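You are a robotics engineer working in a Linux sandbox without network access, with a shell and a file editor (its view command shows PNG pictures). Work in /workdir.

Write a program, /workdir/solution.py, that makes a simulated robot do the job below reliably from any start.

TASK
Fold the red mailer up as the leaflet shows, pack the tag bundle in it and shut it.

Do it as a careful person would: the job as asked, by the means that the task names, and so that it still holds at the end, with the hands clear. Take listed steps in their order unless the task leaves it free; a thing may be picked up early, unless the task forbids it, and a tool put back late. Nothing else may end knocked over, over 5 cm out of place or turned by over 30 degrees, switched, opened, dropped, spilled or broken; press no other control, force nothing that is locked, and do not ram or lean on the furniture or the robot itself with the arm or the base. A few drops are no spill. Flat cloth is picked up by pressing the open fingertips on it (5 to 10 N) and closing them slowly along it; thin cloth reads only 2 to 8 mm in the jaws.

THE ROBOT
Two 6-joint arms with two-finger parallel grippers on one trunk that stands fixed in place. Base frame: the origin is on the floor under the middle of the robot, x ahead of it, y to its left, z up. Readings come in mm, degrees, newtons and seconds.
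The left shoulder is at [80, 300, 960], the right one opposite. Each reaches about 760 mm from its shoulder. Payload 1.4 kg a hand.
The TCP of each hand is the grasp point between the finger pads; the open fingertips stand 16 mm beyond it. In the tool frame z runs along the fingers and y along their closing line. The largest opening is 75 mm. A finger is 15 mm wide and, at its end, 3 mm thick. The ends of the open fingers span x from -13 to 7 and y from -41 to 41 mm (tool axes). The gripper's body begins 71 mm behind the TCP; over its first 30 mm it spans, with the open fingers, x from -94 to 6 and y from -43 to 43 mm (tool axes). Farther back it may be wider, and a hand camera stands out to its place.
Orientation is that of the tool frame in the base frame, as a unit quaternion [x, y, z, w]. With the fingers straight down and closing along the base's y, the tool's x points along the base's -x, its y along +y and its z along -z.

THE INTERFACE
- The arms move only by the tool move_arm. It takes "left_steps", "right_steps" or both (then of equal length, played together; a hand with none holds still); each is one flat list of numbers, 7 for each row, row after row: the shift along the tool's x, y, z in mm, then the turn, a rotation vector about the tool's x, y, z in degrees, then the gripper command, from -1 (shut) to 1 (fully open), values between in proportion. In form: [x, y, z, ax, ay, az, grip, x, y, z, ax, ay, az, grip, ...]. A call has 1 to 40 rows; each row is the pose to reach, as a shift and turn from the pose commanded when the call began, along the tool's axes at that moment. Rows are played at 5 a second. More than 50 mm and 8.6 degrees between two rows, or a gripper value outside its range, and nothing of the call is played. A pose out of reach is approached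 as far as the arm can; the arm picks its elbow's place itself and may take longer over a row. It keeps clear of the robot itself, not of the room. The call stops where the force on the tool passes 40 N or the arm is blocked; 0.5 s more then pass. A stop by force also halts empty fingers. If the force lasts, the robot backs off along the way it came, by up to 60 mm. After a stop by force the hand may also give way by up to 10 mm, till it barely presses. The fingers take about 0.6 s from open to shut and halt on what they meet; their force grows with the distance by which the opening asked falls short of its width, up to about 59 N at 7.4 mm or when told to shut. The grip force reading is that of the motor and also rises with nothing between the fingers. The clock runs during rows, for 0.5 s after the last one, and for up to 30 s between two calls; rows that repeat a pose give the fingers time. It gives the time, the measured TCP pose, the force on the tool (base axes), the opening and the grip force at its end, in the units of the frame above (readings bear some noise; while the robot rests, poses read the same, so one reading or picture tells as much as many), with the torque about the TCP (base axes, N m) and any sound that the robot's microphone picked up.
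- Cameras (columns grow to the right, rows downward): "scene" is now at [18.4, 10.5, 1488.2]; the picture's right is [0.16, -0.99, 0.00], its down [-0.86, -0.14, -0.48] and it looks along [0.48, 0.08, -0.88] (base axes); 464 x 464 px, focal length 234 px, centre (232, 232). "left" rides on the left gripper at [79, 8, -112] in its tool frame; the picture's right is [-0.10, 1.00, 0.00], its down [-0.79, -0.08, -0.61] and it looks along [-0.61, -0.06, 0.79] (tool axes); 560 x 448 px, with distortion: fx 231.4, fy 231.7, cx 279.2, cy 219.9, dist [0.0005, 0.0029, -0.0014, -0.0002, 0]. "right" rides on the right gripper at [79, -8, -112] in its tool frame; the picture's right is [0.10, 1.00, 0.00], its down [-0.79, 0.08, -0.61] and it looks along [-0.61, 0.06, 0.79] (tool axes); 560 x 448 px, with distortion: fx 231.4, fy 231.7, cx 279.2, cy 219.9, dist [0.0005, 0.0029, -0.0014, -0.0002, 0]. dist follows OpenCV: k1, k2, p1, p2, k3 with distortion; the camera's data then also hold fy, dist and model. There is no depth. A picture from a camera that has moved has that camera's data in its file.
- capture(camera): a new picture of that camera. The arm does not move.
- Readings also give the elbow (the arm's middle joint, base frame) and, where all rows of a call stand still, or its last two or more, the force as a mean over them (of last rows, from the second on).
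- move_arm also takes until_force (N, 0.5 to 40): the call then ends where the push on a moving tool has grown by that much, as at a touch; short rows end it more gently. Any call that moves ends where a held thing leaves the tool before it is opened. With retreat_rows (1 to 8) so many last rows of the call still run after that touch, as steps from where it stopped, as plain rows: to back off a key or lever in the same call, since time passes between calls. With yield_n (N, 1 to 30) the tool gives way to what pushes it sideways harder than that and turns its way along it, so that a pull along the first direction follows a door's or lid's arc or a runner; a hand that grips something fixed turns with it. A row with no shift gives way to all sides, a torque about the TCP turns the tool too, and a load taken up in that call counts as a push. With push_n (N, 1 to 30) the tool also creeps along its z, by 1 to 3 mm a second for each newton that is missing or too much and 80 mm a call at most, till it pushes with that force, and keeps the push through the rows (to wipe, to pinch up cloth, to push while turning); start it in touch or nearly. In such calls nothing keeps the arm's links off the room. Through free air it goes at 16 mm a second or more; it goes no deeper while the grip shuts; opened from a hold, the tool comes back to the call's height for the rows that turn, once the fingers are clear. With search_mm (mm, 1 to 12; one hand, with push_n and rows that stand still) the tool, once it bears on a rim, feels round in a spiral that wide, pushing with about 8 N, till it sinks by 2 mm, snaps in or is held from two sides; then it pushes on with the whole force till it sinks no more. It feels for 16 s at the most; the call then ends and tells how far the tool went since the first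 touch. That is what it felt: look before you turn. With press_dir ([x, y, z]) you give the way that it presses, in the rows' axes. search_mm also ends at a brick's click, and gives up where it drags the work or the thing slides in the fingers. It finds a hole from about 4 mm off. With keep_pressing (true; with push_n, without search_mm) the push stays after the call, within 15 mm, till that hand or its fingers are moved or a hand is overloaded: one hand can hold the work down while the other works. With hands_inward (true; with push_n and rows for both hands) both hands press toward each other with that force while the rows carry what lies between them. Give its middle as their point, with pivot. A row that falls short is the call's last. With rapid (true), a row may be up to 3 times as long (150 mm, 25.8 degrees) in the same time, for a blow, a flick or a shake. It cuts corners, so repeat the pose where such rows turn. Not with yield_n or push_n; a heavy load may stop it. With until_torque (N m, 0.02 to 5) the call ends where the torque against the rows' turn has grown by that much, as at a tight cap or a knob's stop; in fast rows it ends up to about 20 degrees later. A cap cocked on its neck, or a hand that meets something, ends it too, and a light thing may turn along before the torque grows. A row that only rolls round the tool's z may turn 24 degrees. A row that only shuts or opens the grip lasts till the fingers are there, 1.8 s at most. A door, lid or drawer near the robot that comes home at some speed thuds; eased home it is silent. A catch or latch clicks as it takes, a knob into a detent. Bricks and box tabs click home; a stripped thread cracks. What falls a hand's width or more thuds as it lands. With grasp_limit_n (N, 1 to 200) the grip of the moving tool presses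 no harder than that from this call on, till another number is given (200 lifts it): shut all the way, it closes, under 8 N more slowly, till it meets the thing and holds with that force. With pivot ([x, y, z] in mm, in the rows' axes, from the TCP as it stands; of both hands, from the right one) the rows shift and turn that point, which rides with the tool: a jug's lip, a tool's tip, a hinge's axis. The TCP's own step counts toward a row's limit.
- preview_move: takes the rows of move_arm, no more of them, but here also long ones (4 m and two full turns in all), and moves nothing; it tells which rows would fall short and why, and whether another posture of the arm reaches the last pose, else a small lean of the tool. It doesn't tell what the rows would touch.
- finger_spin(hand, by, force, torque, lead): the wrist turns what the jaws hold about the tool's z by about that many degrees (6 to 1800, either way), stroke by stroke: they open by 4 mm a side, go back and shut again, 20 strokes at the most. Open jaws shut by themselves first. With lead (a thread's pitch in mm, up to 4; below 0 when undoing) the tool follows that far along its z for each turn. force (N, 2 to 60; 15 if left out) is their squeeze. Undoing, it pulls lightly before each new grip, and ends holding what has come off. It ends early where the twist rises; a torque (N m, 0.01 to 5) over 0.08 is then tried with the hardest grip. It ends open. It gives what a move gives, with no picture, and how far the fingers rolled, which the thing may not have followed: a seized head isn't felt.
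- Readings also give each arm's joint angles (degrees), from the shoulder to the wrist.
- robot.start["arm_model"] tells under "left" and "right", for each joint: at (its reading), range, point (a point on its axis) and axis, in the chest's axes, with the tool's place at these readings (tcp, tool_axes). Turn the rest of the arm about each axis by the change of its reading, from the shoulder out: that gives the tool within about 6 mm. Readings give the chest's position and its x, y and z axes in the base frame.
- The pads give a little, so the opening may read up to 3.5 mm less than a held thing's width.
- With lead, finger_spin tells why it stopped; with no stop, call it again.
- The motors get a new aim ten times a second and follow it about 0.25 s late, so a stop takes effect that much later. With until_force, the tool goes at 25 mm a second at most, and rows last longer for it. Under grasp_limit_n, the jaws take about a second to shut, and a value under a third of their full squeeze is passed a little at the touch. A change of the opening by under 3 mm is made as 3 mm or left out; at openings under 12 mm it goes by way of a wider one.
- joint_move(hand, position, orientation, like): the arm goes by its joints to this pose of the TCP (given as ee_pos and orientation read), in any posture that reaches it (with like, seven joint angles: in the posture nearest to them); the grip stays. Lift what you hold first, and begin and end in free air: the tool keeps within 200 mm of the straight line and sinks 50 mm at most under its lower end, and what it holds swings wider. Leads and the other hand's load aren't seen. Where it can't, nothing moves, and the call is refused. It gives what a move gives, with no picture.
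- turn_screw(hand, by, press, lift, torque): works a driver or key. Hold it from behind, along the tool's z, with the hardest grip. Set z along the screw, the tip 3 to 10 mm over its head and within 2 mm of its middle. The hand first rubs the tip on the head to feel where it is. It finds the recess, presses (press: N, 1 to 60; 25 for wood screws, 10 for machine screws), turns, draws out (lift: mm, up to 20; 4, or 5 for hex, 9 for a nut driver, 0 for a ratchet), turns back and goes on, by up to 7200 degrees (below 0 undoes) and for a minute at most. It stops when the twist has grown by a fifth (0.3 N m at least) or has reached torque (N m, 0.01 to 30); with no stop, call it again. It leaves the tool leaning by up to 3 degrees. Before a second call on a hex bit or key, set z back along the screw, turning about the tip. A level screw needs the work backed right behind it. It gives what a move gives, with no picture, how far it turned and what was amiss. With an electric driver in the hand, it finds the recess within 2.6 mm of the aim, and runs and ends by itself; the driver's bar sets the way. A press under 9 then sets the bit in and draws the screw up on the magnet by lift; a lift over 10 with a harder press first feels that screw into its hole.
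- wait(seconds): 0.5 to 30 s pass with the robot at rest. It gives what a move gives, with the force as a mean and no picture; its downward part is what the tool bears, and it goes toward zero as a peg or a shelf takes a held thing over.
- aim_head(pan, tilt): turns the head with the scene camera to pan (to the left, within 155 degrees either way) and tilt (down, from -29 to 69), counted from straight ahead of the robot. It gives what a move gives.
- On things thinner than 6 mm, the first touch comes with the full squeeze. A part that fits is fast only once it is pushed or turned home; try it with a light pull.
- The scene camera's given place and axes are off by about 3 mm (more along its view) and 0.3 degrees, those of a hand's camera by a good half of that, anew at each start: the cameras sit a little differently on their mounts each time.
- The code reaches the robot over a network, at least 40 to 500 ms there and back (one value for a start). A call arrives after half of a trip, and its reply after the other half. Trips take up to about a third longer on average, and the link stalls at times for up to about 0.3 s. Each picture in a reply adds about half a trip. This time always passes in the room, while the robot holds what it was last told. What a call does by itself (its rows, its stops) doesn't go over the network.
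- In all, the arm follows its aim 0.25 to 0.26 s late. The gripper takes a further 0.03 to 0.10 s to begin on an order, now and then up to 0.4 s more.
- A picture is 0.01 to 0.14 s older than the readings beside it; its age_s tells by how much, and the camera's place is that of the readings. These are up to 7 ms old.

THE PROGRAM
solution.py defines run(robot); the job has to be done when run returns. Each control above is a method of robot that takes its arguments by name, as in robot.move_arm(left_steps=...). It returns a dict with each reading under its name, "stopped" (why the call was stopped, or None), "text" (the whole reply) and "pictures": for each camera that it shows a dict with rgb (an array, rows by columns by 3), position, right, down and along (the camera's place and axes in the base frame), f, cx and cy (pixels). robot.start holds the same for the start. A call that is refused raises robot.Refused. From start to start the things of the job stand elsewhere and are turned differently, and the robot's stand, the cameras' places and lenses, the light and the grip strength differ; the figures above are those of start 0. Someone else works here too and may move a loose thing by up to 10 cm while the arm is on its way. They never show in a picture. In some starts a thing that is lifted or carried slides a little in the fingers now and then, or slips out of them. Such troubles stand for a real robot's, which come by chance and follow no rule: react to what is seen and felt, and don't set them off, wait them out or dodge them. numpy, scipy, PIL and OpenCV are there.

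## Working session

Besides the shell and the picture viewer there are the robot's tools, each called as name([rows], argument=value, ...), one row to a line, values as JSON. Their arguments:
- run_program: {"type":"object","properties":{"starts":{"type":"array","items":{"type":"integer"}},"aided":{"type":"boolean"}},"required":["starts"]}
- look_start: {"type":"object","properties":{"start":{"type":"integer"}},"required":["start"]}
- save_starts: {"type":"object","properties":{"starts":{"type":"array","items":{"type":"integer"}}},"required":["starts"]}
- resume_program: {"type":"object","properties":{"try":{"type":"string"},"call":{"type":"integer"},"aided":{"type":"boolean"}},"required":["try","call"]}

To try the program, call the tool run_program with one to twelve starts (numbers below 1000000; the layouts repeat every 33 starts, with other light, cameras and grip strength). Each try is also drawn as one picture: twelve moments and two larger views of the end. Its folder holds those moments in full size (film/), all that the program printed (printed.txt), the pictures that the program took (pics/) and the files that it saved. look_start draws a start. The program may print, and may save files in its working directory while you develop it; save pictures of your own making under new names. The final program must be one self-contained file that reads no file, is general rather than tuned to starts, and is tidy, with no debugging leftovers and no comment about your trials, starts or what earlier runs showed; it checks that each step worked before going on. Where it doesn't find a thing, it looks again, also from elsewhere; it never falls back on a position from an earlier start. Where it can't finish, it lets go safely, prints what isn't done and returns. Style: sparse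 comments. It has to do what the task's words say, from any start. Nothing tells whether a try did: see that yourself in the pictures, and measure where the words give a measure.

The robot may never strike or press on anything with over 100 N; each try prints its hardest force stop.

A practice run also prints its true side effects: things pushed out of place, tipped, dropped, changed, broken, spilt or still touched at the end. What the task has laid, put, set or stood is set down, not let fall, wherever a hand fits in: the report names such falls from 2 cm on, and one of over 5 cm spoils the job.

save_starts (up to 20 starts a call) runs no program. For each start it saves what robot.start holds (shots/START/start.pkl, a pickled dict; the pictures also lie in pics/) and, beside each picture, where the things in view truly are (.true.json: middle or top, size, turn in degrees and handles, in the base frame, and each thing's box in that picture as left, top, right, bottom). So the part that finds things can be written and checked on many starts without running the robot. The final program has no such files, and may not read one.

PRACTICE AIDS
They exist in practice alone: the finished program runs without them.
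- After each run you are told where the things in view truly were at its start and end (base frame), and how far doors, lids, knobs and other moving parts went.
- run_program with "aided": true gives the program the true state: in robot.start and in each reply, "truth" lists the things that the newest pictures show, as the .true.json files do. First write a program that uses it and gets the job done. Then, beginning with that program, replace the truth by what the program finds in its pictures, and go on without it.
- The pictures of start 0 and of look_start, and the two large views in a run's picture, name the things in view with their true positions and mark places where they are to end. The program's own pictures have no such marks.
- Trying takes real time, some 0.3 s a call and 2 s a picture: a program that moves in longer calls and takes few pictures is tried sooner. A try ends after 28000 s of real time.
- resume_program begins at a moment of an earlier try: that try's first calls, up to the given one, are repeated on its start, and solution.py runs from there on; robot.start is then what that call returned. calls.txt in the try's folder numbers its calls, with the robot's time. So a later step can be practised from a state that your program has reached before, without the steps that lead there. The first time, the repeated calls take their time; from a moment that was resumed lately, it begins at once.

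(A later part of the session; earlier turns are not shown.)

run_program(starts=[0], aided=true)

```text
start 0: the program ran to its end; ended at 13 s after 13 calls; force stops 0; side effects: none; picture: runs/004_start0/film.png
truly, at the start (base frame, mm): red mailer middle [353.0, 194.0, 741.0], turned -73.0 degrees; tag bundle middle [480.0, -62.0, 751.0], turned -123.0 degrees; red mailer inside top [357.0, 195.0, 742.0], turned -73.0 degrees; red mailer left wall top middle [316.0, 319.0, 741.0], turned to -0.0 degrees (shut 90.0, open 0.0); red mailer left outer wall middle [323.0, 294.0, 741.0], turned to -0.0 degrees (shut 90.0, open 0.0); red mailer left inner wall middle [308.0, 343.0, 741.0], turned to 0.0 degrees (shut 90.0, open 0.0); red mailer left front ear middle [260.0, 268.0, 741.0], turned to -0.0 degrees (shut 90.0, open 0.0); red mailer left back ear middle [390.0, 307.0, 741.0], turned to 0.0 degrees (shut 90.0, open 0.0); red mailer front wall middle [287.0, 174.0, 741.0], turned to 0.0 degrees (shut 90.0, open 0.0); red mailer back wall middle [420.0, 214.0, 741.0], turned to -0.0 degrees (shut 90.0, open 0.0); red mailer left lid wing middle [461.0, 320.0, 741.0], turned to 0.0 degrees (shut 90.0, open 0.0); red mailer lid middle [485.0, 234.0, 741.0], turned to -0.0 degrees (shut 90.0, open 0.0); red mailer right front ear middle [317.0, 81.0, 741.0], turned to -0.0 degrees (shut 90.0, open 0.0); red mailer right outer wall middle [383.0, 94.0, 741.0], turned to -0.0 degrees (shut 90.0, open 0.0); red mailer right back ear middle [446.0, 120.0, 741.0], turned to 0.0 degrees (shut 90.0, open 0.0); red mailer right wall top middle [391.0, 69.0, 741.0], turned to -0.0 degrees (shut 90.0, open 0.0)
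truly, at the end (base frame, mm): red mailer middle [353.0, 194.0, 741.0], turned -73.0 degrees; tag bundle middle [480.0, -62.0, 751.0], turned -123.0 degrees; red mailer inside top [357.0, 195.0, 742.0], turned -73.0 degrees; red mailer right inner wall middle [398.0, 45.0, 741.0], turned to 0.0 degrees (shut 90.0, open 0.0); red mailer right wall top middle [391.0, 69.0, 741.0], turned to -0.0 degrees (shut 90.0, open 0.0); red mailer right outer wall middle [383.0, 94.0, 741.0], turned to -0.0 degrees (shut 90.0, open 0.0); red mailer right back ear middle [446.0, 120.0, 741.0], turned to 0.0 degrees (shut 90.0, open 0.0); red mailer right front ear middle [317.0, 81.0, 741.0], turned to -0.0 degrees (shut 90.0, open 0.0); red mailer right lid wing middle [512.0, 148.0, 741.0], turned to 0.0 degrees (shut 90.0, open 0.0); mailer leaflet middle [670.0, 93.0, 882.0], turned -97.0 degrees; red mailer back wall middle [420.0, 214.0, 741.0], turned to -0.0 degrees (shut 90.0, open 0.0); red mailer front wall middle [287.0, 174.0, 741.0], turned to 0.0 degrees (shut 90.0, open 0.0); red mailer lid middle [485.0, 234.0, 741.0], turned to -0.0 degrees (shut 90.0, open 0.0); red mailer tuck flap middle [548.0, 252.0, 741.0], turned to -0.0 degrees (shut 90.0, open 0.0); red mailer left outer wall middle [323.0, 294.0, 741.0], turned to -0.0 degrees (shut 90.0, open 0.0); red mailer left lid wing middle [461.0, 320.0, 741.0], turned to 0.0 degrees (shut 90.0, open 0.0)
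truly, parts that move: red mailer left wall top turns from 90 (shut) to 0 (open) degrees: -0 at the start, -0 to -0 on the way, -0 at the end; red mailer left outer wall turns from 90 (shut) to 0 (open) degrees: -0 at the start, -0 to -0 on the way, -0 at the end; red mailer left inner wall turns from 90 (shut) to 0 (open) degrees: 0 at the start, 0 to 0 on the way, 0 at the end; red mailer left front ear turns from 90 (shut) to 0 (open) degrees: -0 at the start, -0 to -0 on the way, -0 at the end; red mailer left back ear turns from 90 (shut) to 0 (open) degrees: 0 at the start, 0 to 0 on the way, 0 at the end; red mailer front wall turns from 90 (shut) to 0 (open) degrees: 0 at the start, 0 to 0 on the way, 0 at the end; red mailer back wall turns from 90 (shut) to 0 (open) degrees: -0 at the start, -0 to -0 on the way, -0 at the end; red mailer left lid wing turns from 90 (shut) to 0 (open) degrees: 0 at the start, 0 to 0 on the way, 0 at the end
0.291]
left_contact_force: [4.0, -2.8, 0.7]
left_torque: [0.04, 0.04, 0.04]
left_gripper_width: 75.0
left_grasp_force: 0.1
left_joint angles: [27.1, 18.2, 0.0, 102.9, 30.6, 109.5, 32.5]
left_elbow: [151.1, 253.1, 1210.9]
right_ee_pos: [301.2, -389.6, 972.0]
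right_orientation: [0.003, 1.0, -0.004, -0.003]
right_contact_force: [0.0, 0.7, -0.7]
right_torque: [0.02, -0.01, -0.01]
right_gripper_width: 75.0
right_grasp_force: 0.0
right_joint angles: [-17.2, 6.1, 0.0, 100.0, 74.1, 90.5, -16.9]
right_elbow: [106.0, -314.2, 1221.9]
left joints allow a turn about the tool's z of: [150.0, -80.0]
chest position: [0.0, -0.1, 960.0]
chest axes: [[1.0, 0.0, 0.0], [0.0, 1.0, 0.0], [0.0, 0.0, 1.0]]
head pan, tilt: [9.2, 61.2]
['stopped', 'text', 'time', 'left_ee_pos', 'left_orientation', 'left_contact_force', 'left_torque', 'left_gripper_width', 'left_grasp_force', 'left_joint angles', 'left_elbow', 'right_ee_pos', 'right_orientation', 'right_contact_force', 'right_torque', 'right_gripper_width', 'right_grasp_force', 'right_joint angles', 'right_elbow', "left joints allow a turn about the tool's z of", 'chest position', 'chest axes', 'head pan, tilt', 'truth', 'pictures'] []
time: 11.4
left_ee_pos: [451.6, -14.7, 908.8]
left_orientation: [-0.083, 0.953, 0.017, 0.292]
left_contact_force: [-4.8, 5.0, -1.2]
left_torque: [-0.03, 0.0, -0.05]
left_gripper_width: 75.0
left_grasp_force: 0.2
left_joint angles: [43.8, 38.9, 0.0, 70.8, 47.9, 116.2, 48.5]
left_elbow: [194.0, 171.0, 1166.0]
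right_ee_pos: [301.2, -389.6, 972.0]
right_orientation: [0.003, 1.0, -0.004, -0.003]
right_contact_force: [-0.5, 0.2, 0.2]
right_torque: [0.05, 0.0, 0.04]
right_gripper_width: 75.0
right_grasp_force: 0.0
right_joint angles: [-17.2, 6.1, 0.0, 100.0, 74.1, 90.5, -16.9]
right_elbow: [106.0, -314.2, 1221.9]
left joints allow a turn about the tool's z of: [170.0, -70.0]
chest position: [0.0, -0.1, 960.0]
chest axes: [[1.0, 0.0, 0.0], [0.0, 1.0, 0.0], [0.0, 0.0, 1.0]]
head pan, tilt: [9.2, 61.2]
['stopped', 'text', 'time', 'left_ee_pos', 'left_orientation', 'left_contact_force', 'left_torque', 'left_gripper_width', 'left_grasp_force', 'left_joint angles', 'left_elbow', 'right_ee_pos', 'right_orientation', 'right_contact_force', 'right_torque', 'right_gripper_width', 'right_grasp_force', 'right_joint angles', 'right_elbow', "left joints allow a turn about the tool's z of", 'chest position', 'chest axes', 'head pan, tilt', 'truth', 'pictures'] []
dict_keys(['stopped', 'text', 'taken', 'truth', 'pictures'])
```

```bash
cd /workdir; ls -R runs/004_start0 | head -50; cat runs/004_start0/calls.txt | cut -c1-200; grep -v '^right\|^chest\|^head\|^\[.stopped' runs/004_start0/printed.txt | cut -c1-400 | head -80
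```

```text
runs/004_start0:
calls.txt
film
film.png
pics
printed.txt
solution.py

runs/004_start0/film:
00_0s.png
01_0s.png
02_6s.png
03_6s.png
04_6s.png
05_11s.png
06_11s.png
07_12s.png
08_12s.png
09_12s.png
10_13s.png
11_13s.png

runs/004_start0/pics:
000_left.json
000_left.png
000_right.json
000_right.png
000_scene.json
000_scene.png
002_left.json
002_left.png
004_left.json
004_left.png
007_left.json
007_left.png
009_left.json
009_left.png
011_left.json
011_left.png
014_left.json
014_left.png
015_scene.json
015_scene.png
1 1.5 s move_arm
2 1.7 s capture
3 3.0 s move_arm
4 3.2 s capture
5 5.7 s move_arm
6 6.0 s capture
7 7.5 s move_arm
8 7.7 s capture
9 9.2 s move_arm
10 9.4 s capture
11 11.4 s move_arm
12 11.8 s capture
13 12.3 s capture
['Refused', 'start']
[{"name": "red mailer", "centre": [353.0, 194.0, 741.0], "size": [161.0, 92.0, 2.0], "yaw": -73.0, "tilt": 0, "foot_top_z": [740.0, 742.0]}, {"name": "tag bundle", "centre": [480.0, -62.0, 751.0], "size": [105.0, 55.0, 22.0], "yaw": -123.0, "tilt": 0, "foot_top_z": [740.0, 762.0]}, {"name": "red mailer inside", "top": [357.0, 195.0, 742.0], "size": [122.0, 66.0], "yaw": -73.0}, {"name": "red maile
time: 1.5
left_ee_pos: [330.7, 194.8, 930.1]
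left_orientation: [0.002, 0.985, -0.001, -0.171]
left_contact_force: [-4.3, 0.9, -0.6]
left_torque: [0.01, -0.02, -0.07]
left_gripper_width: 75.0
left_grasp_force: 0.0
left_joint angles: [15.9, 31.6, 0.0, 81.9, 85.4, 84.6, 14.8]
left_elbow: [212.2, 256.1, 1185.0]
left joints allow a turn about the tool's z of: [140.0, -100.0]
time: 3.0
left_ee_pos: [351.7, 196.0, 921.1]
left_orientation: [-0.003, 0.984, -0.001, -0.179]
left_contact_force: [-4.2, -0.3, -0.2]
left_torque: [-0.02, -0.03, 0.01]
left_gripper_width: 75.0
left_grasp_force: 0.1
left_joint angles: [14.8, 37.5, 0.0, 75.1, 87.4, 84.6, 14.1]
left_elbow: [235.1, 254.0, 1170.0]
left hand out of reach, approached as far as the arm can: row 2 (row 2: joint 4 at its end (1 is at the shoulder); short by 24.0 mm and 2.0 degrees)
left joints allow a turn about the tool's z of: [130.0, -100.0]
time: 5.7
left_ee_pos: [407.6, 116.5, 953.8]
left_orientation: [0.001, 0.969, -0.002, 0.246]
left_contact_force: [2.6, -1.8, 1.7]
left_torque: [-0.02, 0.06, 0.0]
left_gripper_width: 75.0
left_grasp_force: 0.0
left_joint angles: [30.8, 12.2, 0.0, 98.4, 44.3, 103.9, 27.5]
left_elbow: [125.0, 261.0, 1218.0]
left joints allow a turn about the tool's z of: [150.0, -90.0]
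time: 7.5
left_ee_pos: [450.6, 56.4, 928.8]
left_orientation: [-0.083, 0.953, 0.019, 0.291]
left_contact_force: [-4.3, 4.0, -1.0]
left_torque: [-0.04, 0.02, -0.08]
left_gripper_width: 75.0
left_grasp_force: 0.0
left_joint angles: [36.9, 26.5, 0.0, 86.0, 42.4, 113.4, 41.5]
left_elbow: [169.9, 217.0, 1196.0]
left joints allow a turn about the tool's z of: [160.0, -70.0]
time: 9.2
left_ee_pos: [452.2, 137.0, 907.5]
left_orientation: [-0.087, 0.953, 0.024, 0.291]
left_contact_force: [4.0, -2.8, 0.7]
left_torque: [0.04, 0.04, 0.04]
left_gripper_width: 75.0
left_grasp_force: 0.1
left_joint angles: [27.1, 18.2, 0.0, 102.9, 30.6, 109.5, 32.5]
left_elbow: [151.1, 253.1, 1210.9]
left joints allow a turn about the tool's z of: [150.0, -80.0]
time: 11.4
left_ee_pos: [451.6, -14.7, 908.8]
left_orientation: [-0.083, 0.953, 0.017, 0.292]
left_contact_force: [-4.8, 5.0, -1.2]
left_torque: [-0.03, 0.0, -0.05]
left_gripper_width: 75.0
left_grasp_force: 0.2
left_joint angles: [43.8, 38.9, 0.0, 70.8, 47.9, 116.2, 48.5]
left_elbow: [194.0, 171.0, 1166.0]
left joints allow a turn about the tool's z of: [170.0, -70.0]
dict_keys(['stopped', 'text', 'taken', 'truth', 'pictures'])
```

View /workdir/runs/004_start0/film.png

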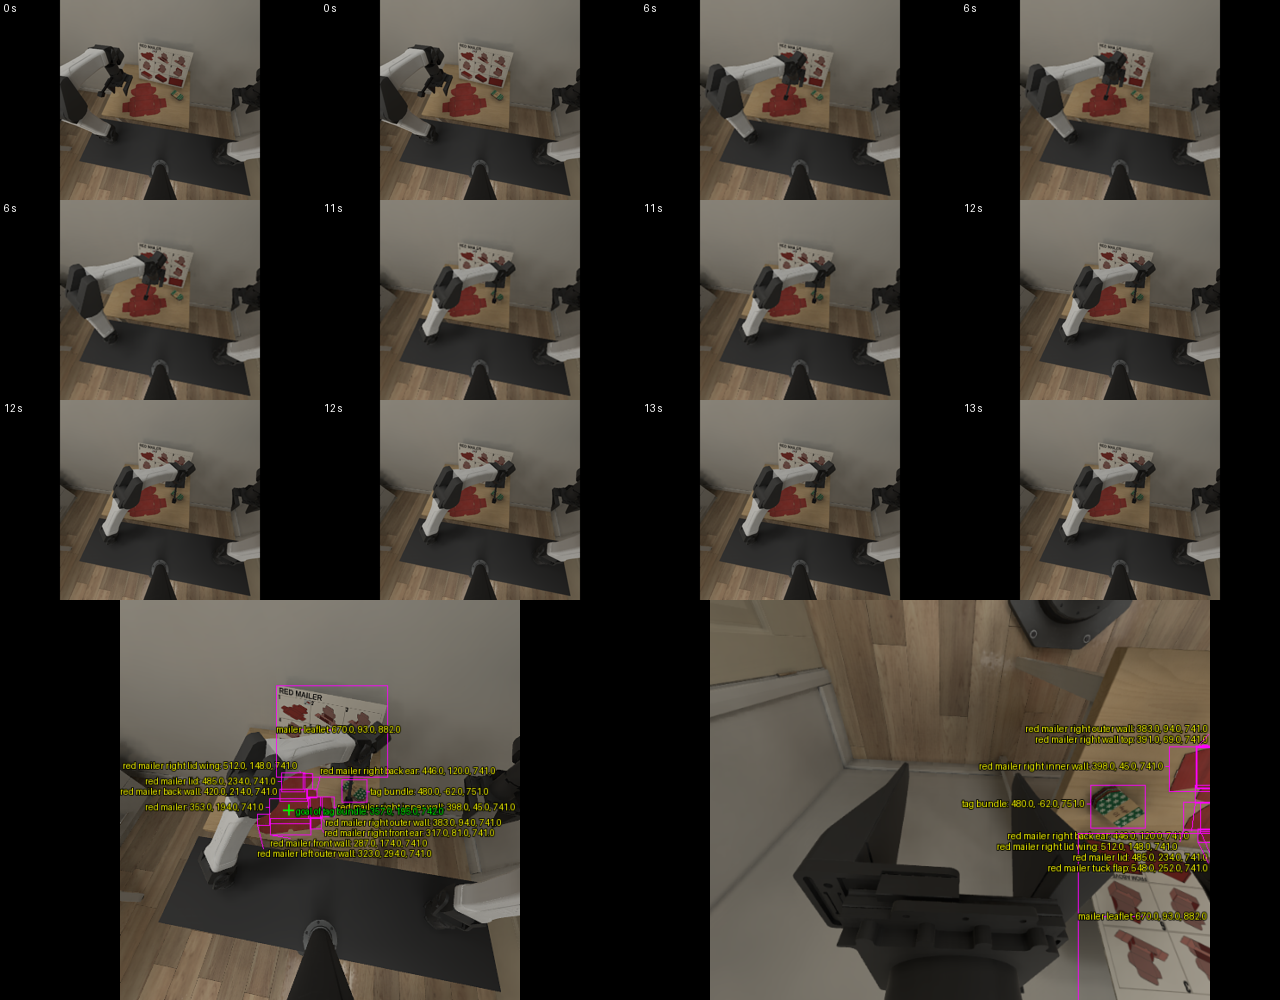

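```bash
cd /workdir; python3 -c "
import cv2, numpy as np
d='runs/004_start0/pics/'
ims=[cv2.rotate(cv2.imread(d+f'{n}_left.png'),cv2.ROTATE_180) for n in ['002','004','007','009','011','014']]
cv2.imwrite('v/a.png',np.vstack([np.hstack(ims[:3]),np.hstack(ims[3:])]))
im=cv2.imread(d+'002_left.png')
cv2.imwrite('v/b.png',cv2.resize(im,None,fx=2.5,fy=2.5,interpolation=cv2.INTER_CUBIC))
"
```

```text
(no output)
```

View /workdir/v/a.png

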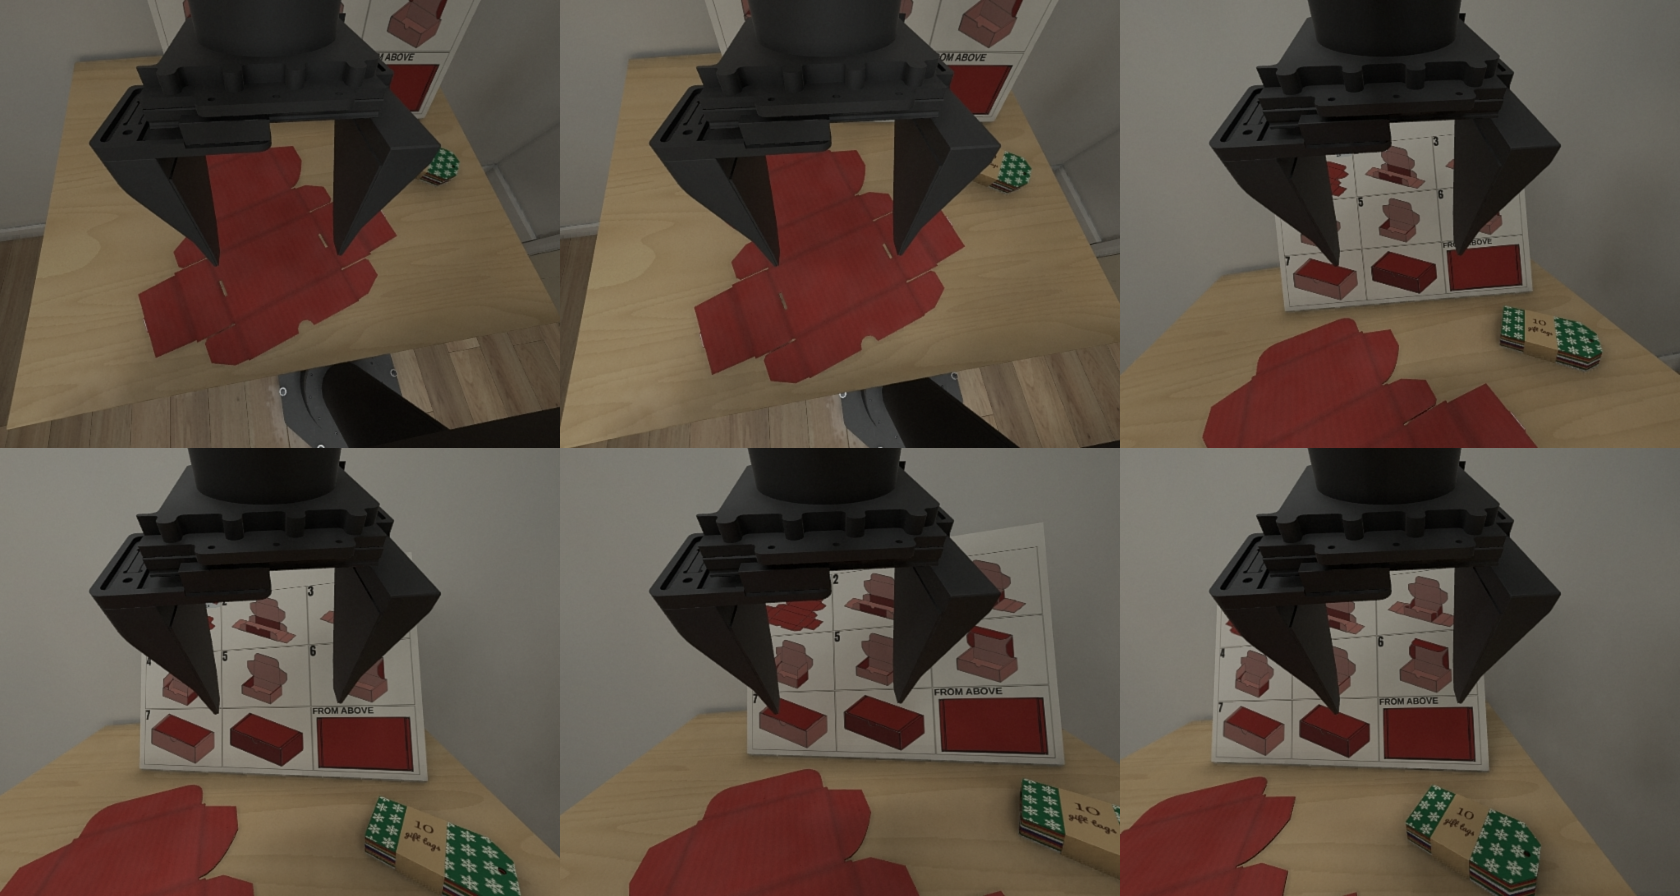

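```bash
cd /workdir; python3 -c "import matplotlib; print(matplotlib.__version__)"; pip list 2>/dev/null | head -40; which gcc g++ cc; python3 - <<'E'
import pickle,numpy as np
for i in [0,1,2,5,9]:
    d=pickle.load(open(f'shots/{i}/start.pkl','rb'))
    print(i,d['left_ee_pos'],d['right_ee_pos'],d['chest position'])
    for c in ['left','right']:
        p=d['pictures'][c]
        from scipy.spatial.transform import Rotation as Rot
        R=Rot.from_quat(d[c+'_orientation']).as_matrix()
        print('  ',c,np.round(R.T@(p['position']-d[c+'_ee_pos']),1),np.round(R.T@p['along'],3),np.round(R.T@p['right'],3),p['f'],p.get('fy'),p['cx'],p['cy'],p.get('dist'),p['rgb'].shape)
    print('  ',d['pictures']['scene']['rgb'].shape,{k:v for k,v in d['pictures']['scene'].items() if k in('f','cx','cy','dist')})
E
```

```text
0 [302.8, 301.4, 975.0] [301.2, -389.5, 972.0] [0.0, -0.1, 960.0]
   left [  78.5    7.2 -111.8] [-0.608 -0.059  0.792] [-0.098  0.995 -0.001] 231.4 231.7 279.2 219.9 [ 0.0005  0.0029 -0.0014 -0.0002  0.    ] (448, 560, 3)
   right [  78.9   -7.8 -112.3] [-0.61   0.061  0.79 ] [ 0.097  0.995 -0.002] 231.4 231.7 279.2 219.9 [ 0.0005  0.0029 -0.0014 -0.0002  0.    ] (448, 560, 3)
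   (464, 464, 3) {'f': 234.3, 'cx': 232.0, 'cy': 232.0}
1 [278.2, 279.8, 1023.5] [300.5, -391.9, 952.7] [0.2, 0.0, 959.9]
   left [  80.     7.  -111.3] [-0.609 -0.059  0.791] [-0.096  0.995  0.   ] 231.4 231.7 279.2 219.9 [ 0.0005  0.0029 -0.0014 -0.0002  0.    ] (448, 560, 3)
   right [  78.7   -7.6 -112.2] [-0.61   0.061  0.79 ] [ 0.099  0.995 -0.001] 231.4 231.7 279.2 219.9 [ 0.0005  0.0029 -0.0014 -0.0002  0.    ] (448, 560, 3)
   (464, 464, 3) {'f': 207.2, 'cx': 232.0, 'cy': 232.0}
2 [357.7, 170.2, 952.3] [352.1, -487.1, 951.8] [-0.0, -0.1, 960.1]
   left [  79.8    8.7 -111.5] [-0.611 -0.06   0.79 ] [-0.099  0.995 -0.001] 231.4 231.7 279.2 219.9 [ 0.0005  0.0029 -0.0014 -0.0002  0.    ] (448, 560, 3)
   right [  79.    -8.1 -112.6] [-0.609  0.061  0.79 ] [ 0.097  0.995 -0.002] 231.4 231.7 279.2 219.9 [ 0.0005  0.0029 -0.0014 -0.0002  0.    ] (448, 560, 3)
   (464, 464, 3) {'f': 232.7, 'cx': 232.0, 'cy': 232.0}
5 [318.4, 344.2, 975.4] [308.6, -372.4, 972.8] [0.0, -0.1, 959.8]
   left [  79.5    7.1 -111.8] [-0.61  -0.061  0.79 ] [-0.097  0.995  0.002] 231.4 231.7 279.2 219.9 [ 0.0005  0.0029 -0.0014 -0.0002  0.    ] (448, 560, 3)
   right [  78.6   -7.9 -112.2] [-0.61   0.059  0.79 ] [ 0.097  0.995 -0.   ] 231.4 231.7 279.2 219.9 [ 0.0005  0.0029 -0.0014 -0.0002  0.    ] (448, 560, 3)
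   (464, 464, 3) {'f': 183.6, 'cx': 232.0, 'cy': 232.0}
9 [288.7, 166.8, 1023.9] [273.0, -449.3, 951.5] [0.1, -0.0, 960.0]
   left [  79.3    7.4 -111.7] [-0.61  -0.058  0.791] [-0.095  0.995  0.   ] 231.4 231.7 279.2 219.9 [ 0.0005  0.0029 -0.0014 -0.0002  0.    ] (448, 560, 3)
   right [  78.8   -7.5 -112.2] [-0.61  0.06  0.79] [ 0.097  0.995 -0.001] 231.4 231.7 279.2 219.9 [ 0.0005  0.0029 -0.0014 -0.0002  0.    ] (448, 560, 3)
   (464, 464, 3) {'f': 200.4, 'cx': 232.0, 'cy': 232.0}Traceback (most recent call last):
  File "<string>", line 1, in <module>
    import matplotlib; print(matplotlib.__version__)
    ^^^^^^^^^^^^^^^^^
ModuleNotFoundError: No module named 'matplotlib'
which: no gcc in (/usr/local/sbin:/usr/local/bin:/usr/sbin:/usr/bin:/sbin:/bin)
which: no g++ in (/usr/local/sbin:/usr/local/bin:/usr/sbin:/usr/bin:/sbin:/bin)
which: no cc in (/usr/local/sbin:/usr/local/bin:/usr/sbin:/usr/bin:/sbin:/bin)
```

```bash
cd /workdir; mkdir -p dev; cat > dev/kin.py <<'E'
import numpy as np
from scipy.spatial.transform import Rotation as Rot

SIGN = {'left': 1.0, 'right': -1.0}
LIM = np.array([[-148, 173], [-88, 118], [2, 175], [-88, 88], [2, 178], [-118, 118]], float)
L1, L2, L3, BEND = 264.0, 252.25, 74.0, 13.77
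WRIST = np.array([-44.0, 0.0, -166.3])

def unit(v):
    v = np.asarray(v, float)
    return v / np.linalg.norm(v)

def rot(axis, deg):
    return Rot.from_rotvec(unit(axis) * np.radians(deg)).as_matrix()

def frame(z, x):
    z = unit(z)
    x = unit(np.asarray(x, float) - z * np.dot(x, z))
    return np.column_stack([x, np.cross(z, x), z])

def ik(hand, p, R):
    """Joint angles (6) of a TCP pose, and how far inside their ranges (degrees; below 0: out)."""
    s = SIGN[hand]
    w = np.asarray(p, float) + R @ WRIST - [60, 300 * s, 960]
    a = np.arctan2(w[1], w[0])
    er, et = np.array([np.cos(a), np.sin(a), 0]), np.array([-np.sin(a), np.cos(a), 0])
    z = R[:, 2]
    side = np.arcsin(np.clip(z @ et, -1, 1))
    pitch = np.arctan2(z @ er, z[2]) % (2 * np.pi)
    r, h = np.hypot(w[0], w[1]) - 20 - L3 * np.sin(pitch), w[2] - L3 * np.cos(pitch)
    d = np.hypot(r, h)
    c = (d * d - L1 * L1 - L2 * L2) / (2 * L1 * L2)
    e = np.arccos(np.clip(c, -1, 1))
    sh = np.arctan2(r, h) - np.arctan2(L2 * np.sin(e), L1 + L2 * np.cos(e))
    x0 = er * np.cos(pitch) - np.array([0, 0, np.sin(pitch)])
    roll = np.arctan2(np.cross(x0, R[:, 0]) @ z, x0 @ R[:, 0])
    q = np.degrees([-s * a, sh, e, pitch - sh - e, s * side, -s * roll]) + [0, 0, BEND, -BEND, 90, 0]
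    margin = min(np.min(q - LIM[:, 0]), np.min(LIM[:, 1] - q), (L1 + L2 - d) * 0.5)
    return q, margin
E
python3 - <<'E'
import sys; sys.path.insert(0,'/workdir/dev')
from kin import *
import pickle
for i in [0,1,2,5]:
    d=pickle.load(open(f'/workdir/shots/{i}/start.pkl','rb'))
    for h in ['left','right']:
        print(np.round(ik(h,d[h+'_ee_pos'],Rot.from_quat(d[h+'_orientation']).as_matrix())[0],1),d[h+'_joint angles'])
print(np.round(ik('left',[451.6, -14.7, 908.8],Rot.from_quat([-0.083, 0.953, 0.017, 0.292]).as_matrix())[0],1),[43.8, 38.9, 0.0, 70.8, 47.9, 116.2, 48.5])
E
```

```text
[ -0.4   3.  102.6  74.1  89.8  -0.7] [-0.3, 3.0, 0.0, 102.6, 74.2, 89.8, -0.7]
[-17.2   6.1 100.   74.1  90.6 -16.8] [-17.2, 6.1, 0.0, 100.0, 74.1, 90.4, -16.9]
[ 4.3 -1.4 96.1 85.2 89.8  4. ] [4.3, -1.5, 0.0, 96.1, 85.2, 89.8, 4.0]
[-17.7   6.3 104.2  69.6  90.5 -17.3] [-17.7, 6.2, 0.0, 104.3, 69.5, 90.5, -17.4]
[21.  20.6 86.5 72.7 90.3 20.7] [20.9, 20.4, 0.0, 86.6, 72.6, 90.3, 20.8]
[-28.9  24.9  80.6  74.2  90.4 -28.6] [-28.9, 24.9, 0.0, 80.5, 74.2, 90.4, -28.7]
[-8.2  7.6 97.6 75.1 90.2 -8.5] [-8.2, 7.5, 0.0, 97.7, 75.1, 90.1, -8.5]
[-13.7   6.6  99.3  74.3  90.5 -13.3] [-13.7, 6.6, 0.0, 99.3, 74.3, 90.4, -13.4]
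[ 43.8  38.8  70.9  47.8 116.2  48.4] [43.8, 38.9, 0.0, 70.8, 47.9, 116.2, 48.5]
```

```bash
cd /workdir; cat > dev/mot.py <<'E'
import pickle, cv2
HANDS = ('left', 'right')

def blend(a, b, t):
    rv = Rot.from_matrix(a[1].T @ b[1]).as_rotvec()
    return a[0] + (b[0] - a[0]) * t, a[1] @ Rot.from_rotvec(rv * t).as_matrix(), a[2] + (b[2] - a[2]) * t

def gap(a, b):
    return np.linalg.norm(a[0] - b[0]), np.degrees(Rot.from_matrix(a[1].T @ b[1]).magnitude())

class Dev:
    def __init__(self, robot, verbose=True):
        self.robot = robot
        self.r = robot.start
        self.cmd = {h: (*self.pose(h), self.r[h + '_gripper_width'] / 37.5 - 1) for h in HANDS}
        self.log = []
        self.T = {}
        self.note(self.r)
        self.n = 0
    def note(self, r):
        for t in r.get('truth') or []:
            self.T[t['name'].replace('red mailer ', '')] = dict(t, at=r.get('time'))
        self.last_truth = r.get('truth') or []
    def pose(self, h):
        return np.array(self.r[h + '_ee_pos']), Rot.from_quat(self.r[h + '_orientation']).as_matrix()
    def play(self, paths, **kw):
        n = max(len(v) for v in paths.values())
        for k in range(0, n, 40):
            a = {}
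            ends = {}
            for h, path in paths.items():
                p0, R0, _ = self.cmd[h]
                rows = []
                for i in range(k, min(n, k + 40)):
                    p, R, g = ends[h] = path[min(i, len(path) - 1)]
                    rows += [*(R0.T @ (p - p0)), *Rot.from_matrix(R0.T @ R).as_rotvec(degrees=True), np.clip(g, -1, 1)]
                a[h + '_steps'] = [float(v) for v in rows]
            self.r = self.robot.move_arm(**a, **kw)
            self.n += 1
            self.note(self.r)
            extra = [l for l in self.r['text'].split('\n') if not l.startswith(('left_', 'right_', 'time', 'chest', 'head', 'left joints', 'right joints'))]
            if extra: print('   !', self.n, extra)
            for h in paths:
                if self.r['stopped'] or (h + ' hand out of reach') in self.r['text']:
                    self.cmd[h] = (*self.pose(h), ends[h][2])
                else:
                    self.cmd[h] = ends[h]
            self.log.append(({h: self.cmd[h] for h in HANDS}, {k: v for k, v in self.r.items() if k != 'pictures'}))
            if self.r['stopped']:
                break
        return self.r
    def rows(self, h, ways, v=150, w=40):
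        out, a = [], self.cmd[h]
        for b in ways:
            b = tuple(b) + (None,) * (3 - len(b))
            b = (a[0] if b[0] is None else np.array(b[0], float), a[1] if b[1] is None else b[1], a[2] if b[2] is None else b[2])
            d, t = gap(a, b)
            n = int(max(d / (v / 5), t / (w / 5), abs(a[2] - b[2]) / 0.7, 0) + 0.999) or 1
            out += [blend(a, b, (i + 1) / n) for i in range(n)]
            a = b
        return out
    def go(self, h, p=None, R=None, g=None, v=150, w=40, **kw):
        return self.play({h: self.rows(h, [(p, R, g)], v, w)}, **kw)
    def path(self, h, ways, v=150, w=40, **kw):
        return self.play({h: self.rows(h, ways, v, w)}, **kw)
    def both(self, L, R, v=150, w=40, **kw):
        return self.play({'left': self.rows('left', L, v, w), 'right': self.rows('right', R, v, w)}, **kw)
    def cap(self, cam, name=None):
        r = self.robot.capture(camera=cam)
        self.n += 1
        self.note(r)
        pic = r['pictures'][cam]
        if name:
            pickle.dump((pic, r.get('truth'), {k: v for k, v in self.r.items() if k != 'pictures'}), open(f'{name}.pkl', 'wb'))
        return pic
    def show(self, h, tag=''):
        p, R = self.pose(h)
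        c = self.cmd[h]
        print(f"{self.n} t={self.r['time']} {tag} {h} p={np.round(p,1)} err={np.round(p-c[0],1)} rerr={np.round(Rot.from_matrix(R@c[1].T).as_rotvec(degrees=True),1)} F={self.r[h+'_contact_force']} w={self.r[h+'_gripper_width']} gf={self.r[h+'_grasp_force']}")
    def angles(self, tag=''):
        s = []
        for t in self.last_truth:
            nm = t['name'].replace('red mailer ', '')
            if 'now' in t:
                if abs(t['now']) > 0.5: s.append(''.join(w[0] for w in nm.split()) + ('id' if nm == 'lid' else '') + f"={t['now']:.0f}")
            elif nm == 'red mailer':
                s.append(f"M{t['centre']} y{t['yaw']} t{t['tilt']}")
        print('   ', tag, ' '.join(s))
    def save(self):
        pickle.dump(self.log, open('log.pkl', 'wb'))
E
cat > mk.sh <<'E'
#!/bin/bash
cat dev/kin.py dev/mot.py "$@" > solution.py
E
chmod +x mk.sh
cat > dev/e1.py <<'E'
def run(robot):
    A=Dev(robot)
    h='left'
    n=rot([0,0,1],-7)
    R=n@frame([1,0,0.1],[0,0,-1])
    print(ik(h,[450,100,1000],R))
    A.go(h,[420,200,1000],n@frame([1,0,-1],[0,0,-1]),1)
    for k,(x,y,z) in enumerate([(590,215,1010),(575,100,1010),(560,-10,1010),(545,-10,935),(560,100,935),(575,215,935),(560,215,870),(545,100,870)]):
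        R=n@frame([1,0,-0.45],[0,0,-1])
        A.go(h,[x,y,z],R); A.show(h)
        A.cap(h,f'c{k}')
    A.go(h,[420,150,900])
    for k,(x,y,z) in enumerate([(400,300,820),(420,200,820),(450,100,820),(520,150,820),(500,280,820),(360,200,820)]):
        R=frame([0,0,-1],[-1,-0.29,0])
        if k in (3,4): R=frame([0.25,0,-1],[-1,-0.29,0])
        A.go(h,[x,y,z],R); A.show(h)
        A.cap(h,f'b{k}')
    print(robot.preview_move(left_steps=[0,0,10,0,0,0,1]))
    A.save()
E
./mk.sh dev/e1.py
```

```text
(no output)
```

run_program(starts=[0], aided=true)

```text
start 0: the program ran to its end; ended at 33 s after 31 calls; force stops 0; side effects: none; picture: runs/005_start0/film.png
truly, at the start (base frame, mm): red mailer middle [353.0, 194.0, 741.0], turned -73.0 degrees; tag bundle middle [480.0, -62.0, 751.0], turned -123.0 degrees; red mailer inside top [357.0, 195.0, 742.0], turned -73.0 degrees; red mailer left wall top middle [316.0, 319.0, 741.0], turned to -0.0 degrees (shut 90.0, open 0.0); red mailer left outer wall middle [323.0, 294.0, 741.0], turned to -0.0 degrees (shut 90.0, open 0.0); red mailer left inner wall middle [308.0, 343.0, 741.0], turned to 0.0 degrees (shut 90.0, open 0.0); red mailer left front ear middle [260.0, 268.0, 741.0], turned to -0.0 degrees (shut 90.0, open 0.0); red mailer left back ear middle [390.0, 307.0, 741.0], turned to 0.0 degrees (shut 90.0, open 0.0); red mailer front wall middle [287.0, 174.0, 741.0], turned to 0.0 degrees (shut 90.0, open 0.0); red mailer back wall middle [420.0, 214.0, 741.0], turned to -0.0 degrees (shut 90.0, open 0.0); red mailer left lid wing middle [461.0, 320.0, 741.0], turned to 0.0 degrees (shut 90.0, open 0.0); red mailer lid middle [485.0, 234.0, 741.0], turned to -0.0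 degrees (shut 90.0, open 0.0); red mailer right front ear middle [317.0, 81.0, 741.0], turned to -0.0 degrees (shut 90.0, open 0.0); red mailer right outer wall middle [383.0, 94.0, 741.0], turned to -0.0 degrees (shut 90.0, open 0.0); red mailer right back ear middle [446.0, 120.0, 741.0], turned to 0.0 degrees (shut 90.0, open 0.0); red mailer right wall top middle [391.0, 69.0, 741.0], turned to -0.0 degrees (shut 90.0, open 0.0)
truly, at the end (base frame, mm): red mailer middle [353.0, 194.0, 741.0], turned -73.0 degrees; tag bundle middle [480.0, -62.0, 751.0], turned -123.0 degrees; red mailer inside top [357.0, 195.0, 742.0], turned -73.0 degrees; red mailer back wall middle [420.0, 214.0, 741.0], turned to -0.0 degrees (shut 90.0, open 0.0); red mailer front wall middle [287.0, 174.0, 741.0], turned to 0.0 degrees (shut 90.0, open 0.0); red mailer left outer wall middle [323.0, 294.0, 741.0], turned to -0.0 degrees (shut 90.0, open 0.0); red mailer left back ear middle [390.0, 307.0, 741.0], turned to 0.0 degrees (shut 90.0, open 0.0); red mailer right outer wall middle [383.0, 94.0, 741.0], turned to -0.0 degrees (shut 90.0, open 0.0); red mailer right back ear middle [446.0, 120.0, 741.0], turned to 0.0 degrees (shut 90.0, open 0.0); red mailer left front ear middle [260.0, 268.0, 741.0], turned to -0.0 degrees (shut 90.0, open 0.0); red mailer left wall top middle [316.0, 319.0, 741.0], turned to -0.0 degrees (shut 90.0, open 0.0); red mailer lid middle [485.0, 234.0, 741.0], turned to -0.0 degrees (shut 90.0, open 0.0); red mailer right front ear middle [317.0, 81.0, 741.0], turned to -0.0 degrees (shut 90.0, open 0.0); red mailer right wall top middle [391.0, 69.0, 741.0], turned to -0.0 degrees (shut 90.0, open 0.0); red mailer left inner wall middle [308.0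, 343.0, 741.0], turned to 0.0 degrees (shut 90.0, open 0.0); red mailer right lid wing middle [512.0, 148.0, 741.0], turned to 0.0 degrees (shut 90.0, open 0.0)
truly, parts that move: red mailer left wall top turns from 90 (shut) to 0 (open) degrees: -0 at the start, -0 to -0 on the way, -0 at the end; red mailer left outer wall turns from 90 (shut) to 0 (open) degrees: -0 at the start, -0 to -0 on the way, -0 at the end; red mailer left inner wall turns from 90 (shut) to 0 (open) degrees: 0 at the start, 0 to 0 on the way, 0 at the end; red mailer left front ear turns from 90 (shut) to 0 (open) degrees: -0 at the start, -0 to -0 on the way, -0 at the end; red mailer left back ear turns from 90 (shut) to 0 (open) degrees: 0 at the start, 0 to 0 on the way, 0 at the end; red mailer front wall turns from 90 (shut) to 0 (open) degrees: 0 at the start, 0 to 0 on the way, 0 at the end; red mailer back wall turns from 90 (shut) to 0 (open) degrees: -0 at the start, -0 to -0 on the way, -0 at the end; red mailer left lid wing turns from 90 (shut) to 0 (open) degrees: 0 at the start, 0 to 0 on the way, 0 at the end
hut_open': [90.0, 0.0]}, {'name': 'red mailer front wall', 'centre': [287.0, 174.0, 741.0], 'moves': 'turns', 'axis': [-0.29, 0.96, 0.0], 'pivot': [309.0, 181.0, 741.0], 'now': 0.0, 'shut_open': [90.0, 0.0]}, {'name': 'red mailer left outer wall', 'centre': [323.0, 294.0, 741.0], 'moves': 'turns', 'axis': [0.96, 0.29, 0.0], 'pivot': [330.0, 271.0, 741.0], 'now': -0.0, 'shut_open': [90.0, 0.0]}, {'name': 'red mailer left back ear', 'centre': [390.0, 307.0, 741.0], 'handles': [[382.0, 320.0, 741.0]], 'moves': 'turns', 'axis': [0.96, 0.29, 0.0], 'pivot': [398.0, 289.0, 741.0], 'now': 0.0, 'shut_open': [90.0, 0.0]}, {'name': 'red mailer right outer wall', 'centre': [383.0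, 94.0, 741.0], 'moves': 'turns', 'axis': [-0.96, -0.29, 0.0], 'pivot': [377.0, 116.0, 741.0], 'now': -0.0, 'shut_open': [90.0, 0.0]}, {'name': 'red mailer right back ear', 'centre': [446.0, 120.0, 741.0], 'handles': [[447.0, 105.0, 741.0]], 'moves': 'turns', 'axis': [-0.96, -0.29, 0.0], 'pivot': [443.0, 139.0, 741.0], 'now': 0.0, 'shut_open': [90.0, 0.0]}, {'name': 'red mailer left front ear', 'centre': [260.0, 268.0, 741.0], 'handles': [[259.0, 283.0, 741.0]], 'moves': 'turns', 'axis': [0.96, 0.29, 0.0], 'pivot': [264.0, 249.0, 741.0], 'now': -0.0, 'shut_open': [90.0, 0.0]}, {'name': 'red mailer left wall top', 'centre': [316.0, 319.0, 741.0], 'moves': 'turns', 'axis': [0.96, 0.29, 0.0], 'pivot': [316.0, 316.0, 741.0], 'now': -0.0, 'shut_open': [90.0, 0.0]}, {'name': 'red mailer lid', 'centre': [485.0, 234.0, 741.0], 'moves': 'turns', 'axis': [0.29, -0.96, 0.0], 'pivot': [442.0, 221.0, 741.0], 'now': -0.0, 'shut_open': [90.0, 0.0]}, {'name': 'red mailer right front ear', 'centre': [317.0, 81.0, 741.0], 'handles': [[324.0, 68.0, 741.0]], 'moves': 'turns', 'axis': [-0.96, -0.29, 0.0], 'pivot': [309.0, 99.0, 741.0], 'now': -0.0, 'shut_open': [90.0, 0.0]}, {'name': 'red mailer right wall top', 'centre': [391.0, 69.0, 741.0], 'moves': 'turns', 'axis': [-0.96, -0.29, 0.0], 'pivot': [390.0, 71.0, 741.0], 'now': -0.0, 'shut_open': [90.0, 0.0]}, {'name': 'red mailer left inner wall', 'centre': [308.0, 343.0, 741.0], 'handles': [[304.0, 357.0, 741.0]], 'moves': 'turns', 'axis': [0.96, 0.29, 0.0], 'pivot': [315.0, 321.0, 741.0], 'now': 0.0, 'shut_open': [90.0, 0.0]}, {'name': 'red mailer left lid wing', 'centre': [461.0, 320.0, 741.0], 'handles': [[466.0, 336.0, 741.0]], 'moves': 'turns', 'axis': [0.96, 0.29, 0.0], 'pivot': [463.0, 303.0, 741.0], 'now': 0.0, 'shut_open': [90.0, 0.0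]}], 'pictures': {}}
```

```bash
cd /workdir; ls runs/005_start0; cut -c1-300 runs/005_start0/printed.txt; python3 -c "
import cv2, numpy as np, pickle
d='runs/005_start0/'
def ld(n): return pickle.load(open(d+n+'.pkl','rb'))[0]['rgb'][:,:,::-1]
ims=[cv2.rotate(ld(f'c{n}'),cv2.ROTATE_180)[120:] for n in range(8)]
ims.append(ims[0]*0)
cv2.imwrite('v/a.png',np.vstack([np.hstack(ims[:3]),np.hstack(ims[3:6]),np.hstack(ims[6:])]))
ims=[cv2.rotate(ld(f'b{n}'),cv2.ROTATE_180) for n in range(6)]
cv2.imwrite('v/b.png',np.vstack([np.hstack(ims[:3]),np.hstack(ims[3:6])]))
"
```

```text
b0.pkl
b1.pkl
b2.pkl
b3.pkl
b4.pkl
b5.pkl
c0.pkl
c1.pkl
c2.pkl
c3.pkl
c4.pkl
c5.pkl
c6.pkl
c7.pkl
calls.txt
film
film.png
log.pkl
pics
printed.txt
solution.py
(array([ 39.00051004,   8.86901588, 148.21136403, -73.80555614,
       121.82299768,  -3.55795975]), np.float64(14.19444385957415))
2 t=3.9  left p=[ 588.   215.6 1008. ] err=[-2.   0.6 -2. ] rerr=[0.  0.7 0.3] F=[-3.3, -0.1, 0.7] w=75.0 gf=0.1
4 t=5.9  left p=[ 575.2  100.1 1010.4] err=[0.2 0.1 0.4] rerr=[ 0.1 -0.  -0.3] F=[-5.8, 2.4, -2.1] w=75.0 gf=0.1
6 t=7.8  left p=[ 559.8  -10.  1011. ] err=[-0.2  0.   1. ] rerr=[ 0.1  0.1 -0.3] F=[-6.0, 5.3, -2.1] w=75.0 gf=0.1
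8 t=9.5  left p=[545.1  -9.5 936.5] err=[0.1 0.5 1.5] rerr=[ 0.3  0.4 -0.4] F=[-0.2, 0.3, 2.8] w=75.0 gf=0.1
10 t=11.4  left p=[559.5 100.8 931.9] err=[-0.5  0.8 -3.1] rerr=[0.1 0.7 0.4] F=[4.0, -2.6, -0.3] w=75.0 gf=0.0
12 t=13.4  left p=[573.6 215.8 932. ] err=[-1.4  0.8 -3. ] rerr=[0.  0.8 0.3] F=[4.9, -1.7, -0.3] w=75.0 gf=0.0
14 t=15.3  left p=[560.3 215.4 870.5] err=[0.3 0.4 0.5] rerr=[-0.   0.4  0.1] F=[-0.4, 0.5, 3.0] w=75.0 gf=0.1
16 t=17.2  left p=[545.7  99.3 871.2] err=[ 0.7 -0.7  1.2] rerr=[ 0.1 -0.2 -0.3] F=[-1.2, 0.4, 1.0] w=75.0 gf=0.1
19 t=21.9  left p=[400.4 301.2 820.9] err=[0.4 1.2 0.9] rerr=[ 0.3 -0.4  0.3] F=[-5.1, 0.1, 1.3] w=75.0 gf=0.0
21 t=23.8  left p=[420.2 199.9 820.3] err=[ 0.2 -0.1  0.3] rerr=[ 0.  -0.3 -0.3] F=[-3.4, 0.9, 1.5] w=75.0 gf=0.0
23 t=25.7  left p=[449.3  99.8 820.3] err=[-0.7 -0.2  0.3] rerr=[-0.3 -0.3 -0.4] F=[-6.5, 3.5, 0.4] w=75.0 gf=0.0
25 t=27.4  left p=[518.5 150.6 819.1] err=[-1.5  0.6 -0.9] rerr=[-0.2  0.7  0.3] F=[7.3, -2.4, -0.1] w=75.0 gf=0.0
27 t=29.5  left p=[499.4 280.6 818.3] err=[-0.6  0.6 -1.7] rerr=[0.2 0.5 0.4] F=[6.2, -0.9, -1.1] w=75.0 gf=0.1
29 t=31.9  left p=[361.6 200.3 818.9] err=[ 1.6  0.3 -1.1] rerr=[ 0.1 -0.2 -0.2] F=[4.4, -1.5, -1.7] w=75.0 gf=0.0
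{'stopped': None, 'text': 'every row is in reach', 'every row is in reach': '', 'truth': [{'name': 'red mailer', 'centre': [353.0, 194.0, 741.0], 'size': [161.0, 92.0, 2.0], 'yaw': -73.0, 'tilt': 0, 'foot_top_z': [740.0, 742.0]}, {'name': 'tag bundle', 'centre': [480.0, -62.0, 751.0], 'size': [105.0
```

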